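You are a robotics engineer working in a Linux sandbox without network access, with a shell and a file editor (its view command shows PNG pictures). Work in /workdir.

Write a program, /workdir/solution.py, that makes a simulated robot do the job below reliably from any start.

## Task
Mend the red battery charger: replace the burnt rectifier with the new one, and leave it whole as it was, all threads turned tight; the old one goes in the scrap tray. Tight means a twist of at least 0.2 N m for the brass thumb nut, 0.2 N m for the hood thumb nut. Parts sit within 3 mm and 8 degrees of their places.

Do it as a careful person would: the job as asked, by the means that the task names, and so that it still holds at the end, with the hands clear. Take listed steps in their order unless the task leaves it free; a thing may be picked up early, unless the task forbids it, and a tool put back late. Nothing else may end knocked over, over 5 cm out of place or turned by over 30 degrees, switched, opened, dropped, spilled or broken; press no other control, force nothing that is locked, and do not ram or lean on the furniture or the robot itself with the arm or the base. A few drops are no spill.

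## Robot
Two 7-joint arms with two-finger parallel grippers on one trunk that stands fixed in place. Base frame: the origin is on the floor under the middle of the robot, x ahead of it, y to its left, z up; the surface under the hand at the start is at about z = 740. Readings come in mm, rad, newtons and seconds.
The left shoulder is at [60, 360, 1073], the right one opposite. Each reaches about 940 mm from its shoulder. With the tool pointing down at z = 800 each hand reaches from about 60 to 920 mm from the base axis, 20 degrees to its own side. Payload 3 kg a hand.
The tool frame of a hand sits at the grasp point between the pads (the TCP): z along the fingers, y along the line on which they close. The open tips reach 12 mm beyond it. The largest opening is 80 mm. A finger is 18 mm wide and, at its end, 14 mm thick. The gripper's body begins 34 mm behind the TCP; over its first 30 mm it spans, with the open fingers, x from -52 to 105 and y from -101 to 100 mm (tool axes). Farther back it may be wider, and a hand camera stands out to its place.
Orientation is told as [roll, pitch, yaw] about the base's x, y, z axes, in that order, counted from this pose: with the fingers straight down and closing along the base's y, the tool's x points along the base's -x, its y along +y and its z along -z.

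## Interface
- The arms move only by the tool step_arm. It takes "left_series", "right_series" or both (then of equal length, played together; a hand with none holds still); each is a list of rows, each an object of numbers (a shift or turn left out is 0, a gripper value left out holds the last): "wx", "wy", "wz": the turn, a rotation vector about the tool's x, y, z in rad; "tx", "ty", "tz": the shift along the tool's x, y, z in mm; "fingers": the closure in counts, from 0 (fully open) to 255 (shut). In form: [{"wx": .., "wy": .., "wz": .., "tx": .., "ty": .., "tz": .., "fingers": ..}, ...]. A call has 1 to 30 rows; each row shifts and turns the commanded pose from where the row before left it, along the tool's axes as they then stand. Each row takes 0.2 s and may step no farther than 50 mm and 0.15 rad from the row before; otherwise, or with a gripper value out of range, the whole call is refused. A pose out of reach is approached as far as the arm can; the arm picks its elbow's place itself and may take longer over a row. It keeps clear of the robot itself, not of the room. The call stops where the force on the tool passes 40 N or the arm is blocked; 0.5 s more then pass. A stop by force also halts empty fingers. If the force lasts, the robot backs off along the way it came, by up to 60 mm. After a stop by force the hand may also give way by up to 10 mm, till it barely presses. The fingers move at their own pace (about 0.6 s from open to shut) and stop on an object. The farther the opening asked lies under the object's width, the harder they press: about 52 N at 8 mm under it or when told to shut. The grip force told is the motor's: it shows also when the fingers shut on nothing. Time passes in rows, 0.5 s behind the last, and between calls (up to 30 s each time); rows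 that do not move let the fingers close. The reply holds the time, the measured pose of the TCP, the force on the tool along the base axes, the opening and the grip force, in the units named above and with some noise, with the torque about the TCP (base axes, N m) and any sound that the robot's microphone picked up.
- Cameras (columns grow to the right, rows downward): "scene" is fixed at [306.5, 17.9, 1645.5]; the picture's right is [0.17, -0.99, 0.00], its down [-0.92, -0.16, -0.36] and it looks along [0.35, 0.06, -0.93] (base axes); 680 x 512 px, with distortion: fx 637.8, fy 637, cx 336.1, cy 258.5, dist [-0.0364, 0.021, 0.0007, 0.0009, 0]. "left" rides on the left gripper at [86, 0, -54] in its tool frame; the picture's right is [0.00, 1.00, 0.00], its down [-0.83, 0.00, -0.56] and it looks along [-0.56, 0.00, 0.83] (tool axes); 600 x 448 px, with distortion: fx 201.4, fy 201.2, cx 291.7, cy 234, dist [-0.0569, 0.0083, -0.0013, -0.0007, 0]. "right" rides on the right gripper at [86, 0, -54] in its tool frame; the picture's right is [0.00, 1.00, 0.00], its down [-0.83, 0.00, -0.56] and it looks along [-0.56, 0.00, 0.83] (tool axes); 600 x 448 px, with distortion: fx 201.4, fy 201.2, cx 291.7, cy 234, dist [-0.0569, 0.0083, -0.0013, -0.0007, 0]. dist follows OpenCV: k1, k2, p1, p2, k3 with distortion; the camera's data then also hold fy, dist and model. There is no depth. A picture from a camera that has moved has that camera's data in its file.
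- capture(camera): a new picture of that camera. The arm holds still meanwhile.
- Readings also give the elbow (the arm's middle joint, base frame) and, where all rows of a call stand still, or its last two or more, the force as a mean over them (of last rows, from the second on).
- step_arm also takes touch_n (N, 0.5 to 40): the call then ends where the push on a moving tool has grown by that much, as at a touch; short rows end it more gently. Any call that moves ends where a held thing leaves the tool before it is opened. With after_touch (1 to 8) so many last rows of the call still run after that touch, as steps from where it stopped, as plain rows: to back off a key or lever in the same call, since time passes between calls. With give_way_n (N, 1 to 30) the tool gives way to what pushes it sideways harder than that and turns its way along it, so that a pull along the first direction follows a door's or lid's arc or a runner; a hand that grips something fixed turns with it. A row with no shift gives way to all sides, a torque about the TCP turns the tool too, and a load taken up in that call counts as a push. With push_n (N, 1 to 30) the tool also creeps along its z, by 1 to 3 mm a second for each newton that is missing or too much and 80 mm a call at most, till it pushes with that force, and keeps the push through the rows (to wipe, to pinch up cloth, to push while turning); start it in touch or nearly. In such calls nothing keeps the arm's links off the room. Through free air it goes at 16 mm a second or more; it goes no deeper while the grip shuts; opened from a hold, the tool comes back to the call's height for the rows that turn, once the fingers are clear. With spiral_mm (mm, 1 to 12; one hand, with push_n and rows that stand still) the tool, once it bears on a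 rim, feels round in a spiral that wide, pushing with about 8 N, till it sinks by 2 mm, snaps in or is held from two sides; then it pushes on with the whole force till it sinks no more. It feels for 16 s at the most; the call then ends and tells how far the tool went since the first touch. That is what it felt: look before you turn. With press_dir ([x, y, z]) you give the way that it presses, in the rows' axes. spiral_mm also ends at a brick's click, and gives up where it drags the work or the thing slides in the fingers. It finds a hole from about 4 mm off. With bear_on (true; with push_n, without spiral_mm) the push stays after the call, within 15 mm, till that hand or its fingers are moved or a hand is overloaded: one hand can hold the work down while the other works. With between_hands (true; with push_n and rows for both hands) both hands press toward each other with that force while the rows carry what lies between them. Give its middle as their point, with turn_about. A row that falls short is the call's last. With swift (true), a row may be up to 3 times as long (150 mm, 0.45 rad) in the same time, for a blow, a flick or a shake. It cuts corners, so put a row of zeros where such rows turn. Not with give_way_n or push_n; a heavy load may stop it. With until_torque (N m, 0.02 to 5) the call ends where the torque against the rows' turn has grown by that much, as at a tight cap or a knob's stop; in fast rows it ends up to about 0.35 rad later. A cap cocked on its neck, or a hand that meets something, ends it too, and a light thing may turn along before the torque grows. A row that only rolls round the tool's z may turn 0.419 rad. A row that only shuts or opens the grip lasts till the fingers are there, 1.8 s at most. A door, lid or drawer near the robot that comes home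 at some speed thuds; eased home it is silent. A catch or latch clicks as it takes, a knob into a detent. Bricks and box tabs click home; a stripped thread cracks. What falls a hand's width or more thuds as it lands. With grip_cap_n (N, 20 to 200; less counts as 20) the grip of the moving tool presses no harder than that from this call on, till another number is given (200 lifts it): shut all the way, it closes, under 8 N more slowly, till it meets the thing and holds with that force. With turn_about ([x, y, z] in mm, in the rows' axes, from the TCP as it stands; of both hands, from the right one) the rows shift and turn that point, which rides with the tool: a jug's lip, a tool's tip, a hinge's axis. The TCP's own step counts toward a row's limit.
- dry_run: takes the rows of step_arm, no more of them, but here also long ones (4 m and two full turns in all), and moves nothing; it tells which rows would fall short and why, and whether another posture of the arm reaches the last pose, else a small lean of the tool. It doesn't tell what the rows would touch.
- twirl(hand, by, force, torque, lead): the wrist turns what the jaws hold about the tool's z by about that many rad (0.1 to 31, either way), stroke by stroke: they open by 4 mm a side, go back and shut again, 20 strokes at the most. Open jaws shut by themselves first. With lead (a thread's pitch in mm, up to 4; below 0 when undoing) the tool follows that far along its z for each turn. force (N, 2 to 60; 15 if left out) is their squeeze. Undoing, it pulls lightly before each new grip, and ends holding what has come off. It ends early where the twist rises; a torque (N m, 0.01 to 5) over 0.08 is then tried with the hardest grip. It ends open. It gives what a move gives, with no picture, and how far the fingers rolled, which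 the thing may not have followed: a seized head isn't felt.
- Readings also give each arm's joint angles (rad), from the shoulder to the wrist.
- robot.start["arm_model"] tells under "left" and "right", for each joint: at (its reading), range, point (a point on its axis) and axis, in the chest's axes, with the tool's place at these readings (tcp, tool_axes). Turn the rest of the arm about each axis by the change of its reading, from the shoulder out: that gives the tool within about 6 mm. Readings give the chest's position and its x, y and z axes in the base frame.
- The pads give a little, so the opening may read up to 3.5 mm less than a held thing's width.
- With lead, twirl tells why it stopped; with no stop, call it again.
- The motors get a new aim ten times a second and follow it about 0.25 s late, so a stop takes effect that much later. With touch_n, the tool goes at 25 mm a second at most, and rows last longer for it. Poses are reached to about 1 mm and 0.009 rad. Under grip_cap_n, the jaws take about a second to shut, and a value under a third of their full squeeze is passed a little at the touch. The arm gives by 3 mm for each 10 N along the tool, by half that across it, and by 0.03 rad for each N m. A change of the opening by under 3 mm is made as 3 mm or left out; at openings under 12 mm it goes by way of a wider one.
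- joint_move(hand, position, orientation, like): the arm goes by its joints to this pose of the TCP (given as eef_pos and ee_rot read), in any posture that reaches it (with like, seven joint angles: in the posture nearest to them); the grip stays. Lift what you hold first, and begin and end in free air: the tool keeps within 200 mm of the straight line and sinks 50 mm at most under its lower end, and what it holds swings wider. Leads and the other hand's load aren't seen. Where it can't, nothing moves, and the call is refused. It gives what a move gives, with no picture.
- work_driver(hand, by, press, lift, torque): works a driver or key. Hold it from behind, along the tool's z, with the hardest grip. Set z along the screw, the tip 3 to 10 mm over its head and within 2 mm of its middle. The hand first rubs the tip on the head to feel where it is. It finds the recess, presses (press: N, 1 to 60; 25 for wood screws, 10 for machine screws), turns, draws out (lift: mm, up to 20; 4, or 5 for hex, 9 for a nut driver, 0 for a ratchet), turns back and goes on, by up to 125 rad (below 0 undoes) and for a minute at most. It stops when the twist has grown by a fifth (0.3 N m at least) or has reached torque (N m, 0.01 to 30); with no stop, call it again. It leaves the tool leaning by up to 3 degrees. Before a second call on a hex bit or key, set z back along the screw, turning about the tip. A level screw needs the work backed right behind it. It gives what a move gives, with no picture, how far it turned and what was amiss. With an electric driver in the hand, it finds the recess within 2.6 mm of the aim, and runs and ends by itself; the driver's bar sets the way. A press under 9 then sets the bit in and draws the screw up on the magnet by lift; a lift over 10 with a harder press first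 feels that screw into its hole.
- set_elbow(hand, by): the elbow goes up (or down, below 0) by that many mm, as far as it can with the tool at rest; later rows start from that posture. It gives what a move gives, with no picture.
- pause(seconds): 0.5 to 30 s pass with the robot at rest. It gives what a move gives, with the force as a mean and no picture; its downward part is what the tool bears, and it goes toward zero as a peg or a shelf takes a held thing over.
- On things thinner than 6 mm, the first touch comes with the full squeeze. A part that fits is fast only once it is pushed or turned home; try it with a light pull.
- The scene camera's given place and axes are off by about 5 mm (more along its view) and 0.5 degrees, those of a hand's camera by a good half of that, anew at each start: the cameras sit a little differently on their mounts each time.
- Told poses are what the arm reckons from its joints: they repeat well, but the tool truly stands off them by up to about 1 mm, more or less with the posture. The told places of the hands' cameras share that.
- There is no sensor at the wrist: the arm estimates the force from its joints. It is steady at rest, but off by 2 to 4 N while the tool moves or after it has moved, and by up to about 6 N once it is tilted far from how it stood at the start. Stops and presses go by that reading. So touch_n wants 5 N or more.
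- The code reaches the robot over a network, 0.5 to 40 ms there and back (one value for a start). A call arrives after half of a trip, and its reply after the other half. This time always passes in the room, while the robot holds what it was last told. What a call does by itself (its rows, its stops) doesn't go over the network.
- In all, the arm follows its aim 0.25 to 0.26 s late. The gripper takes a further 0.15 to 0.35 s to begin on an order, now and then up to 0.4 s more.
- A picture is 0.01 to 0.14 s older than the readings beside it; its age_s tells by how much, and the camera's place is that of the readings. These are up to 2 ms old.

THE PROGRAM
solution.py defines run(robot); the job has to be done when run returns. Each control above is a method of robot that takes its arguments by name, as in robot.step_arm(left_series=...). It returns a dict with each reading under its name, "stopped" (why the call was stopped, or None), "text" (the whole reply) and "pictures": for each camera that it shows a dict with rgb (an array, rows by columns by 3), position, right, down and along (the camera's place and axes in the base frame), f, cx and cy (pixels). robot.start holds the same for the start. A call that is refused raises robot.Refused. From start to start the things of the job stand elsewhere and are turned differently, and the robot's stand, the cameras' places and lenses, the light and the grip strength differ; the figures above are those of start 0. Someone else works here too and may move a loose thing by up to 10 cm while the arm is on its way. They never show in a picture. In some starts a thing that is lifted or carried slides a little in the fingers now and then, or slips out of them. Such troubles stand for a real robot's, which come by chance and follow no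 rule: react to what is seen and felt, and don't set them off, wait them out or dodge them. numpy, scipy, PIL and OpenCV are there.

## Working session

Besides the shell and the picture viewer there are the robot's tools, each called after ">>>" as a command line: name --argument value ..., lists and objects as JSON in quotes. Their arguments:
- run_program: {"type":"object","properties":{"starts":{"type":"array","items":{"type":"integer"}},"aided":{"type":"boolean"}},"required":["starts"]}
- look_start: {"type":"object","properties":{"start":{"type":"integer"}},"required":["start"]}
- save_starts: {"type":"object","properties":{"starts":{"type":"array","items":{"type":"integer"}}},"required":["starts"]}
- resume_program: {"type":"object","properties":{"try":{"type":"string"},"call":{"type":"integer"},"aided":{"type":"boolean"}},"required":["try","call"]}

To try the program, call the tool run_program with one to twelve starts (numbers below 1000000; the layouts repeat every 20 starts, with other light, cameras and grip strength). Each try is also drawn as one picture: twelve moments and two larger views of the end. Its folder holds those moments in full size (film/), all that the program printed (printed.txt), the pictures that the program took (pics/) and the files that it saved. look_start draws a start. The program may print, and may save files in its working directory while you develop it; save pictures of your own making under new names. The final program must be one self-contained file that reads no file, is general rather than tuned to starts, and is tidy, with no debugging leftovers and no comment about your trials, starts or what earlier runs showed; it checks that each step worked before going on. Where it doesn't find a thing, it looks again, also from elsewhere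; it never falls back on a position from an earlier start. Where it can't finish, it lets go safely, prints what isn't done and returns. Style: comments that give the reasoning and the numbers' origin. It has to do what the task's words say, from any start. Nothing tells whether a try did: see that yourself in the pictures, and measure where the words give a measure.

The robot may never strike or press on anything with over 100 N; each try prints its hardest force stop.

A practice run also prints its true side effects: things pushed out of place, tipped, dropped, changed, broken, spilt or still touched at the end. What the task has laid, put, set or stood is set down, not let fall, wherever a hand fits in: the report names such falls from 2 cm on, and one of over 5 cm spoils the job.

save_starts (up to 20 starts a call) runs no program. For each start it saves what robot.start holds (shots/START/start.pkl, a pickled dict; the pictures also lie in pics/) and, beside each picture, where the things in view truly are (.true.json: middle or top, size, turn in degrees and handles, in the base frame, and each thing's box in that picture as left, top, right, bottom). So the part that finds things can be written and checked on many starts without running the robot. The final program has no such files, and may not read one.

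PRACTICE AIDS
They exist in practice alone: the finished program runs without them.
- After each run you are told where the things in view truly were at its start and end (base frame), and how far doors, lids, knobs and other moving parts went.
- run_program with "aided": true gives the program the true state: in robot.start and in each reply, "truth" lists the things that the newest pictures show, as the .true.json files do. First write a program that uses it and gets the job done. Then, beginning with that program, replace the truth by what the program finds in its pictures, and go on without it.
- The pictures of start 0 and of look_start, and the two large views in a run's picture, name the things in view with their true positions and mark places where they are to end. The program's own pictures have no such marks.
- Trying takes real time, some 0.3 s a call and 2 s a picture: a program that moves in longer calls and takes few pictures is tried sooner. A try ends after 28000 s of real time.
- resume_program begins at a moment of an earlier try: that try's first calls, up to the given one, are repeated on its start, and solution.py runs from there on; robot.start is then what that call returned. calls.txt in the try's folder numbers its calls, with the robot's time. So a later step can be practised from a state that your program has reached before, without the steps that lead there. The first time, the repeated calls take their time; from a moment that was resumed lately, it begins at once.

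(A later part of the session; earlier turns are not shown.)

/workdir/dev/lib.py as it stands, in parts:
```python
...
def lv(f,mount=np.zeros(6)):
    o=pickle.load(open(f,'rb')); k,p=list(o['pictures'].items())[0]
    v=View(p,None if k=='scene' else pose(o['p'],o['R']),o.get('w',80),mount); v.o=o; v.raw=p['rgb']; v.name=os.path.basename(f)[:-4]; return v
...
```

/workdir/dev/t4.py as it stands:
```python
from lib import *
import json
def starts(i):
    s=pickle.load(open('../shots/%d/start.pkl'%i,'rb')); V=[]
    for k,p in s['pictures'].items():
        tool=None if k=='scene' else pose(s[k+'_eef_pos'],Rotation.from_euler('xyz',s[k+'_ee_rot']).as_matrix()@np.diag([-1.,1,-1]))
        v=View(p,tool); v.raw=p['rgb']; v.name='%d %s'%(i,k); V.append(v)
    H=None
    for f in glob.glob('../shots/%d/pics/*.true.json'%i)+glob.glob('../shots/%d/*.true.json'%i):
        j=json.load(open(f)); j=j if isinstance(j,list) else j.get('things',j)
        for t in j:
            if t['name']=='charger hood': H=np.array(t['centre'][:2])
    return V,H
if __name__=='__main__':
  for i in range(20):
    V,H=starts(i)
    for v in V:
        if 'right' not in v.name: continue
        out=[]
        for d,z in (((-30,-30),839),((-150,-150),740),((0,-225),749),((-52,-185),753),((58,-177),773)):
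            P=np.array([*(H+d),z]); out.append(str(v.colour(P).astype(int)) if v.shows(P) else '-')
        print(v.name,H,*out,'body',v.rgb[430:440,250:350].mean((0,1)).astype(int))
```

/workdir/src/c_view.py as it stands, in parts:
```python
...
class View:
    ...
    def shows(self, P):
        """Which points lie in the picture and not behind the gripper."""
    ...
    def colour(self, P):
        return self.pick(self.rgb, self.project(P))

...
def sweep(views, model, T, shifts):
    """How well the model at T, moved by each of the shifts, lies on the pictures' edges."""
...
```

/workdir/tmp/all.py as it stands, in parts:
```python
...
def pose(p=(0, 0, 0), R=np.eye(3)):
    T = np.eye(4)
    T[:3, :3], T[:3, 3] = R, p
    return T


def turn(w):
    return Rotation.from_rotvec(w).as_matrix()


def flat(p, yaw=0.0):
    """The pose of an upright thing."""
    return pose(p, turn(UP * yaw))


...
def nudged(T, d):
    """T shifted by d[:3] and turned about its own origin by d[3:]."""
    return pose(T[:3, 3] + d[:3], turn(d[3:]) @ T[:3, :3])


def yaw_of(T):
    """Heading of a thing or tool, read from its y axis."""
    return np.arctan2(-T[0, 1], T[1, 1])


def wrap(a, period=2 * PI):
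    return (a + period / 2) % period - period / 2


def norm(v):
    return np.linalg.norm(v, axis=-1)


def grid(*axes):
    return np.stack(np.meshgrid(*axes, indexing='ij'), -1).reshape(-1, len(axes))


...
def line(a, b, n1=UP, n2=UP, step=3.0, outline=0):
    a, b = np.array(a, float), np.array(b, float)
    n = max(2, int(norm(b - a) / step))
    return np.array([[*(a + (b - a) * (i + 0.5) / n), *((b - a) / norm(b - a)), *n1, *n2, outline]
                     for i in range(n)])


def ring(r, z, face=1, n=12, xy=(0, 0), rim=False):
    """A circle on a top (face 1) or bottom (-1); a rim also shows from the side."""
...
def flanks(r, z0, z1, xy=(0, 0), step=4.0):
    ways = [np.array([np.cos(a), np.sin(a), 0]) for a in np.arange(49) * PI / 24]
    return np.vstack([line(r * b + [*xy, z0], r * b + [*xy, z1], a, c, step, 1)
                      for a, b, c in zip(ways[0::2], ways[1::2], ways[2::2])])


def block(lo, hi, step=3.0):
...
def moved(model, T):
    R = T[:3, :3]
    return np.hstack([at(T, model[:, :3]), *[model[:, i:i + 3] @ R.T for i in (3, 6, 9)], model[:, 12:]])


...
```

```bash
cd /workdir; cat > src/d_kit.py <<'EOF'


# ---------------------------------------------------------------- the kit
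# Sizes in mm, measured on the parts. The charger's frame lies on the table under
# the hood's middle, x from its front to its back, y along the handle.

HOOD_TOP, WALL_TOP, POST_TIP = 99.0, 96.5, 114.0
POSTS = [(-42.0, 70.0), (42.0, -70.0)]
STUD, STUD_TIP = (0.0, -35.7), 95.0
PITCH, THREAD = 0.7, 5.0            # M4; a nut comes free this far above its seat
X, Y = np.eye(3)[:2]


def outline(a, b, z=0.0, step=5.0, corner=0.0):
    return np.vstack([line((s * a, corner - b, z), (s * a, b - corner, z), step=step) for s in (1, -1)]
                     + [line((corner - a, s * b, z), (a - corner, s * b, z), step=step) for s in (1, -1)])


def stud_model(xy, tip):
    return np.vstack([ring(1.7, tip, n=8, xy=xy), flanks(2, tip - 13, tip, xy, 2)])


NUT = np.vstack([ring(12.75, 7, 1, 24, rim=True), ring(12.75, -2.1, -1, 24, rim=True),
                 flanks(12.75, -2, 7), ring(2.5, 7, 1, 10), ring(2.5, -7, -1, 10)])
SINK = np.vstack([ring(21, -9.5, -1, 40, rim=True), flanks(21, -9.5, 9.5, step=3),
                  ring(3.1, 9.5), ring(8, 9.5), ring(3.1, -9.5, -1)])
DOT = np.array([-11.5, -11.5, 6.0])         # a rectifier's red dot, as it has to lie in the charger
RECTIFIER = np.vstack([block((-15.9, -15.9, -6), (15.9, 15.9, 6)), ring(3.3, 6), ring(3.3, -6, -1),
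                       ring(2.7, 6, n=8, xy=DOT[:2])])
HOOD = outline(62, 88, step=4)
CLOSED = np.vstack([outline(62, 88, HOOD_TOP, 4)] + [ring(12.75, HOOD_TOP + 13.9, n=24, xy=p) for p in POSTS])
CHASSIS = np.vstack(
    [line((s * x, -84, WALL_TOP), (s * x, 84, WALL_TOP), step=6) for s in (1, -1) for x in (57.8, 60.4)]
    + [line((s * 57.8, t * 84, 15), (s * 57.8, t * 84, WALL_TOP), -s * X, t * Y, 6) for s, t in grid((1, -1), (1, -1))]
    + [line((-57, s * 84, 15), (57, s * 84, 15), step=6) for s in (1, -1)]
    + [moved(outline(13.9, 32.7, 71.6, 4), pose((0, 29.4, 0)))]         # the transformer's core
    + [stud_model(p, POST_TIP) for p in POSTS])
TRAY = outline(40, 50, 0, 3, 10)
TRAY_RIM, TRAY_FLOOR, BOARD_TOP = 29.0, 13.0, 9.0


def ramp(value, zero, one):
    return np.clip((value - zero) / (one - zero), 0, 1)


def tint(name, rgb):
    """How well a colour fits a kind, from 0 to 1. Ratios are used, since the light changes;
    the cameras' casts move them by under a tenth."""
    r, g, b = np.moveaxis(rgb + 8, -1, 0)
    light, warm, green = (r + g + b) / 3, r / b, 2 * g / (r + b)
    plain = ramp(green, 1.12, 1.06) * ramp(green, 0.86, 0.92)
    if name == 'red':
        return ramp(r / g, 1.3, 1.5) * ramp(g / b, 1.45, 1.25)
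    if name == 'gold':
        return ramp(warm, 1.9, 2.5) * ramp(g / b, 1.5, 1.9)
    if name == 'silver':
        return plain * ramp(warm, 1.35, 1.15) * ramp(light, 70, 100)
    if name == 'black':
        return ramp(light, 55, 35)
    return plain * ramp(warm, 1.6, 1.35) * ramp(light, 115, 85)


class Part:
    """A loose thing. Heights count from its origin: top (its upper face), foot (what it stands
    on) and hold (the TCP; the fingertips then stay 2 to 4 mm above the foot or the seat)."""

    def __init__(self, name, model, colour, size, top, foot, hold, span, ways=0, seat=None):
        self.name, self.model, self.colour, self.size = name, model, colour, size
        self.top, self.foot, self.hold, self.span = top, foot, hold, span
        self.ways = ways            # in how many directions it can be gripped; 0 if round
        self.seat = seat            # its place in the charger
        self.pose = None            # where it was last seen or put
        self.grip = None            # its pose in the tool's frame while it is held
        self.seated = seat is not None


def make_parts():
    nuts = [Part('hood nut', NUT, 'dark', (24, 24), 7, -7, 7.3, 25, 0, (*p, HOOD_TOP + 7)) for p in POSTS]
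    return (nuts,
            Part('hood', HOOD, 'red', (124, 176), 0, -80, 29, 14, 2, (0, 0, HOOD_TOP)),
            Part('brass nut', NUT, 'gold', (24, 24), 7, -7, 7.5, 25, 0, (*STUD, 87)),
            Part('heat sink', SINK, 'black', (38, 38), 9.5, -9.5, 11.5, 42, 0, (*STUD, 70.5)),
            Part('burnt rectifier', RECTIFIER, 'dark', (32, 32), 6, -15, 9.5, 32, 4, (*STUD, 55)),
            Part('new rectifier', RECTIFIER, 'silver', (32, 32), 6, -15, 10, 32, 4, (*STUD, 55)))
EOF
cat > src/e_find.py <<'EOF'


# ---------------------------------------------------------------- finding

def spots(views, colour, size, z, near, radius, count=4):
    """Likely poses of a patch of that colour and size at height z, the best first."""
    cell = max(1.5, min(size) / 25)
    steps = np.arange(-radius - max(size), radius + max(size), cell)
    xy = grid(steps, steps).reshape(len(steps), len(steps), 2)
    P = np.dstack([xy + near[:2], np.full(xy.shape[:2], z)])
    seen = [v.shows(P).astype(np.float32) for v in views]
    likely = sum(tint(colour, v.colour(P)) * s for v, s in zip(views, seen)).astype(np.float32)
    seen = sum(seen)
    band = max(6, min(size) / 6)
    steps = np.arange(-int(0.75 * max(size) / cell) - 5, int(0.75 * max(size) / cell) + 6) * cell
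    best, yaws = np.full(seen.shape, -1.0), np.zeros(seen.shape)
    for yaw in np.arange(0, PI / 2 - 0.01, PI / 12) if size[0] == size[1] else np.arange(0, PI - 0.01, PI / 36):
        beyond = (np.abs(grid(steps, steps) @ turn(UP * yaw)[:2, :2]) - np.array(size) / 2).max(1)
        shares = []
        for zone in (beyond < 0, (beyond > 2) & (beyond < 2 + band)):
            kernel = (zone / zone.sum()).reshape(len(steps), -1).astype(np.float32)
            shares.append(cv2.filter2D(likely, -1, kernel) / np.maximum(cv2.filter2D(seen, -1, kernel), 0.8))
        score = shares[0] - 0.8 * shares[1]
        yaws, best = np.where(score > best, yaw, yaws), np.maximum(score, best)
    best[norm(xy) > radius] = -1
    found = []
    while len(found) < count and best.max() > 0.2:
        i = np.unravel_index(best.argmax(), best.shape)
        found.append(flat(P[i], yaws[i]))
        best[norm(xy - xy[i]) < 0.7 * min(size)] = -1
    return found


def snap(views, model, T, within, yaws=(0,), dz=0.0):
    """The best fit of a level model within so many mm of T and at these turns from it."""
    steps = np.arange(-within, within + 0.1, 1.0 if within < 9 else 1.5)
    shifts = grid(steps, steps, (0,))
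    tries = []
    for yaw in yaws:
        turned = nudged(T, np.array([0, 0, 0, 0, 0, yaw]))
        scores = sweep(views, model, turned, shifts)
        tries.append((scores.max(), nudged(turned, np.r_[shifts[scores.argmax()], 0, 0, 0])))
    tries.sort(key=lambda t: -t[0])
    leeway = [3, 3, dz, 0, 0, 0.1 if len(yaws) > 1 else 0]
    return max((fit(views, model, T, leeway) for _, T in tries[:3]), key=lambda f: f[1])


def share(views, colour, T, points):
    """How much of these points of a thing at T has that colour."""
    P = at(T, points)
    seen = [tint(colour, v.colour(P))[v.shows(P)] for v in views]
    return float(np.concatenate(seen + [[0]]).mean())
EOF
cd dev; cat > t6.py <<'EOF'
from t4 import *
import time
for i in range(20):
    V,H=starts(i); t=time.time()
    c=spots(V,'red',(124,176),839,np.array([550,0]),600,3)
    print(i,H,[(np.round(T[:2,3]-H).tolist(),round(float(np.degrees(wrap(yaw_of(T),PI))))) for T in c],round(time.time()-t,2))
m9=np.array([1.92,-2.75,2.4,-1.75e-3,1.27e-3,.61e-3])
V=[lv('../runs/011_start9/cal%d.pkl'%i,m9) for i in (0,1,2,5)]
H=np.array([673,120])
for v in V: print([(np.round(T[:2,3]-H).tolist(),round(float(np.degrees(wrap(yaw_of(T),PI))))) for T in spots([v],'red',(124,176),839,H,100,3)])
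t=time.time()
for T in spots(V,'silver',(80,100),769,H,350):
    F,s=snap(V,TRAY,T,8,np.arange(-.15,.16,.05)); print('tray',T[:3,3],F[:3,3],yaw_of(F).round(3),round(s,2),time.time()-t)
for T in spots(V,'silver',(32,32),773,H,350):
    F,s=snap(V,RECTIFIER,T@pose((0,0,-6)),6,np.arange(-.2,.21,.1)); print('new',T[:3,3],F[:3,3],yaw_of(F).round(3),round(s,2),time.time()-t)
EOF
python t6.py
```

```text
0 [673. 120.] [([-1.0, -3.0], 0), ([172.0, -157.0], 15), ([-1.0, -92.0], 0)] 1.08
1 [623. 120.] [([-1.0, 2.0], 0), ([178.0, -132.0], 0), ([-1.0, -88.0], 0)] 1.07
2 [673. 120.] [([4.0, 2.0], 0), ([148.0, -117.0], -5), ([-6.0, -88.0], -5)] 1.09
3 [623.  70.] [([-6.0, 2.0], 0), ([203.0, -112.0], 0), ([-6.0, -87.0], 0)] 1.06
4 [623. 120.] [([-1.0, 12.0], 0), ([-11.0, -78.0], -10), ([143.0, -182.0], -5)] 1.07
5 [723. 170.] [([-2.0, -4.0], 0), ([202.0, -147.0], 0), ([-7.0, -93.0], 0)] 1.08
6 [623.  70.] [([-1.0, 2.0], 0), ([178.0, -147.0], 0), ([-6.0, -87.0], 0)] 1.06
7 [623.  20.] [([-6.0, -2.0], 0), ([183.0, -196.0], 0), ([-6.0, 87.0], 0)] 1.07
8 [723. 120.] [([-2.0, -3.0], 0), ([132.0, -157.0], -5), ([-2.0, -92.0], 0)] 1.08
9 [673. 120.] [([4.0, 2.0], 0), ([148.0, -127.0], -5), ([4.0, 91.0], 0)] 1.07
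10 [623.  20.] [([-1.0, 8.0], 0), ([193.0, -191.0], 0), ([-1.0, -82.0], 0)] 1.09
11 [623.  20.] [([-1.0, -2.0], 0), ([168.0, -116.0], 0), ([-6.0, -92.0], -5)] 1.06
12 [623.  70.] [([-1.0, 7.0], 0), ([183.0, -166.0], 10), ([-6.0, -82.0], 0)] 1.07
13 [623.  70.] [([-1.0, 2.0], 0), ([153.0, -147.0], 0), ([-1.0, -87.0], 0)] 1.07
14 [623.  70.] [([-6.0, -3.0], 0), ([168.0, -162.0], 0), ([-6.0, -92.0], 0)] 1.06
15 [623.  20.] [([-1.0, -2.0], 0), ([183.0, -196.0], 10), ([-1.0, 87.0], 0)] 1.07
16 [623.  20.] [([-1.0, -2.0], 0), ([188.0, -141.0], 15), ([-6.0, -92.0], 0)] 1.06
17 [623.  70.] [([-1.0, 7.0], 0), ([148.0, -122.0], -5), ([-11.0, -82.0], -10)] 1.07
18 [673. 120.] [([-1.0, 2.0], 0), ([-6.0, -88.0], 0), ([153.0, -122.0], 0)] 1.08
19 [623.  70.] [([-6.0, -3.0], 0), ([158.0, -112.0], 0), ([-6.0, -92.0], 0)] 1.08
[([2.0, 2.0], 0), ([-83.0, -28.0], -90), ([2.0, 91.0], 0)]
[([2.0, 2.0], 0), ([2.0, 91.0], 0), ([2.0, -88.0], 0)]
[([2.0, 2.0], 0), ([2.0, -88.0], 0), ([2.0, 91.0], 0)]
[([2.0, 2.0], 0), ([2.0, -88.0], 0), ([2.0, 91.0], 0)]
tray [623.  -64.4 769. ] [622.18 -64.67 769.  ] 0.003 0.44 1.1393043994903564
tray [843.8 188.4 769. ] [844.94 194.31 769.  ] -0.035 0.26 1.3320837020874023
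tray [504.6 364.4 769. ] [514.09 366.89 769.  ] 1.571 0.25 1.520564079284668
tray [709.4 441.2 769. ] [715.18 438.28 769.  ] 1.531 0.19 1.7102220058441162
new [723.  -62.5 773. ] [723.48 -63.82 767.  ] 0.002 0.56 2.2787294387817383
new [ 894.  -146.5  773. ] [ 897.39 -138.75  767.  ] 0.27 0.08 2.3705832958221436
new [823.5   6.5 773. ] [828.15   0.76 767.  ] 0.524 0.13 2.47149395942688
new [816.  108.5 773. ] [822.78 114.98 767.  ] -0.048 0.16 2.570518970489502
```

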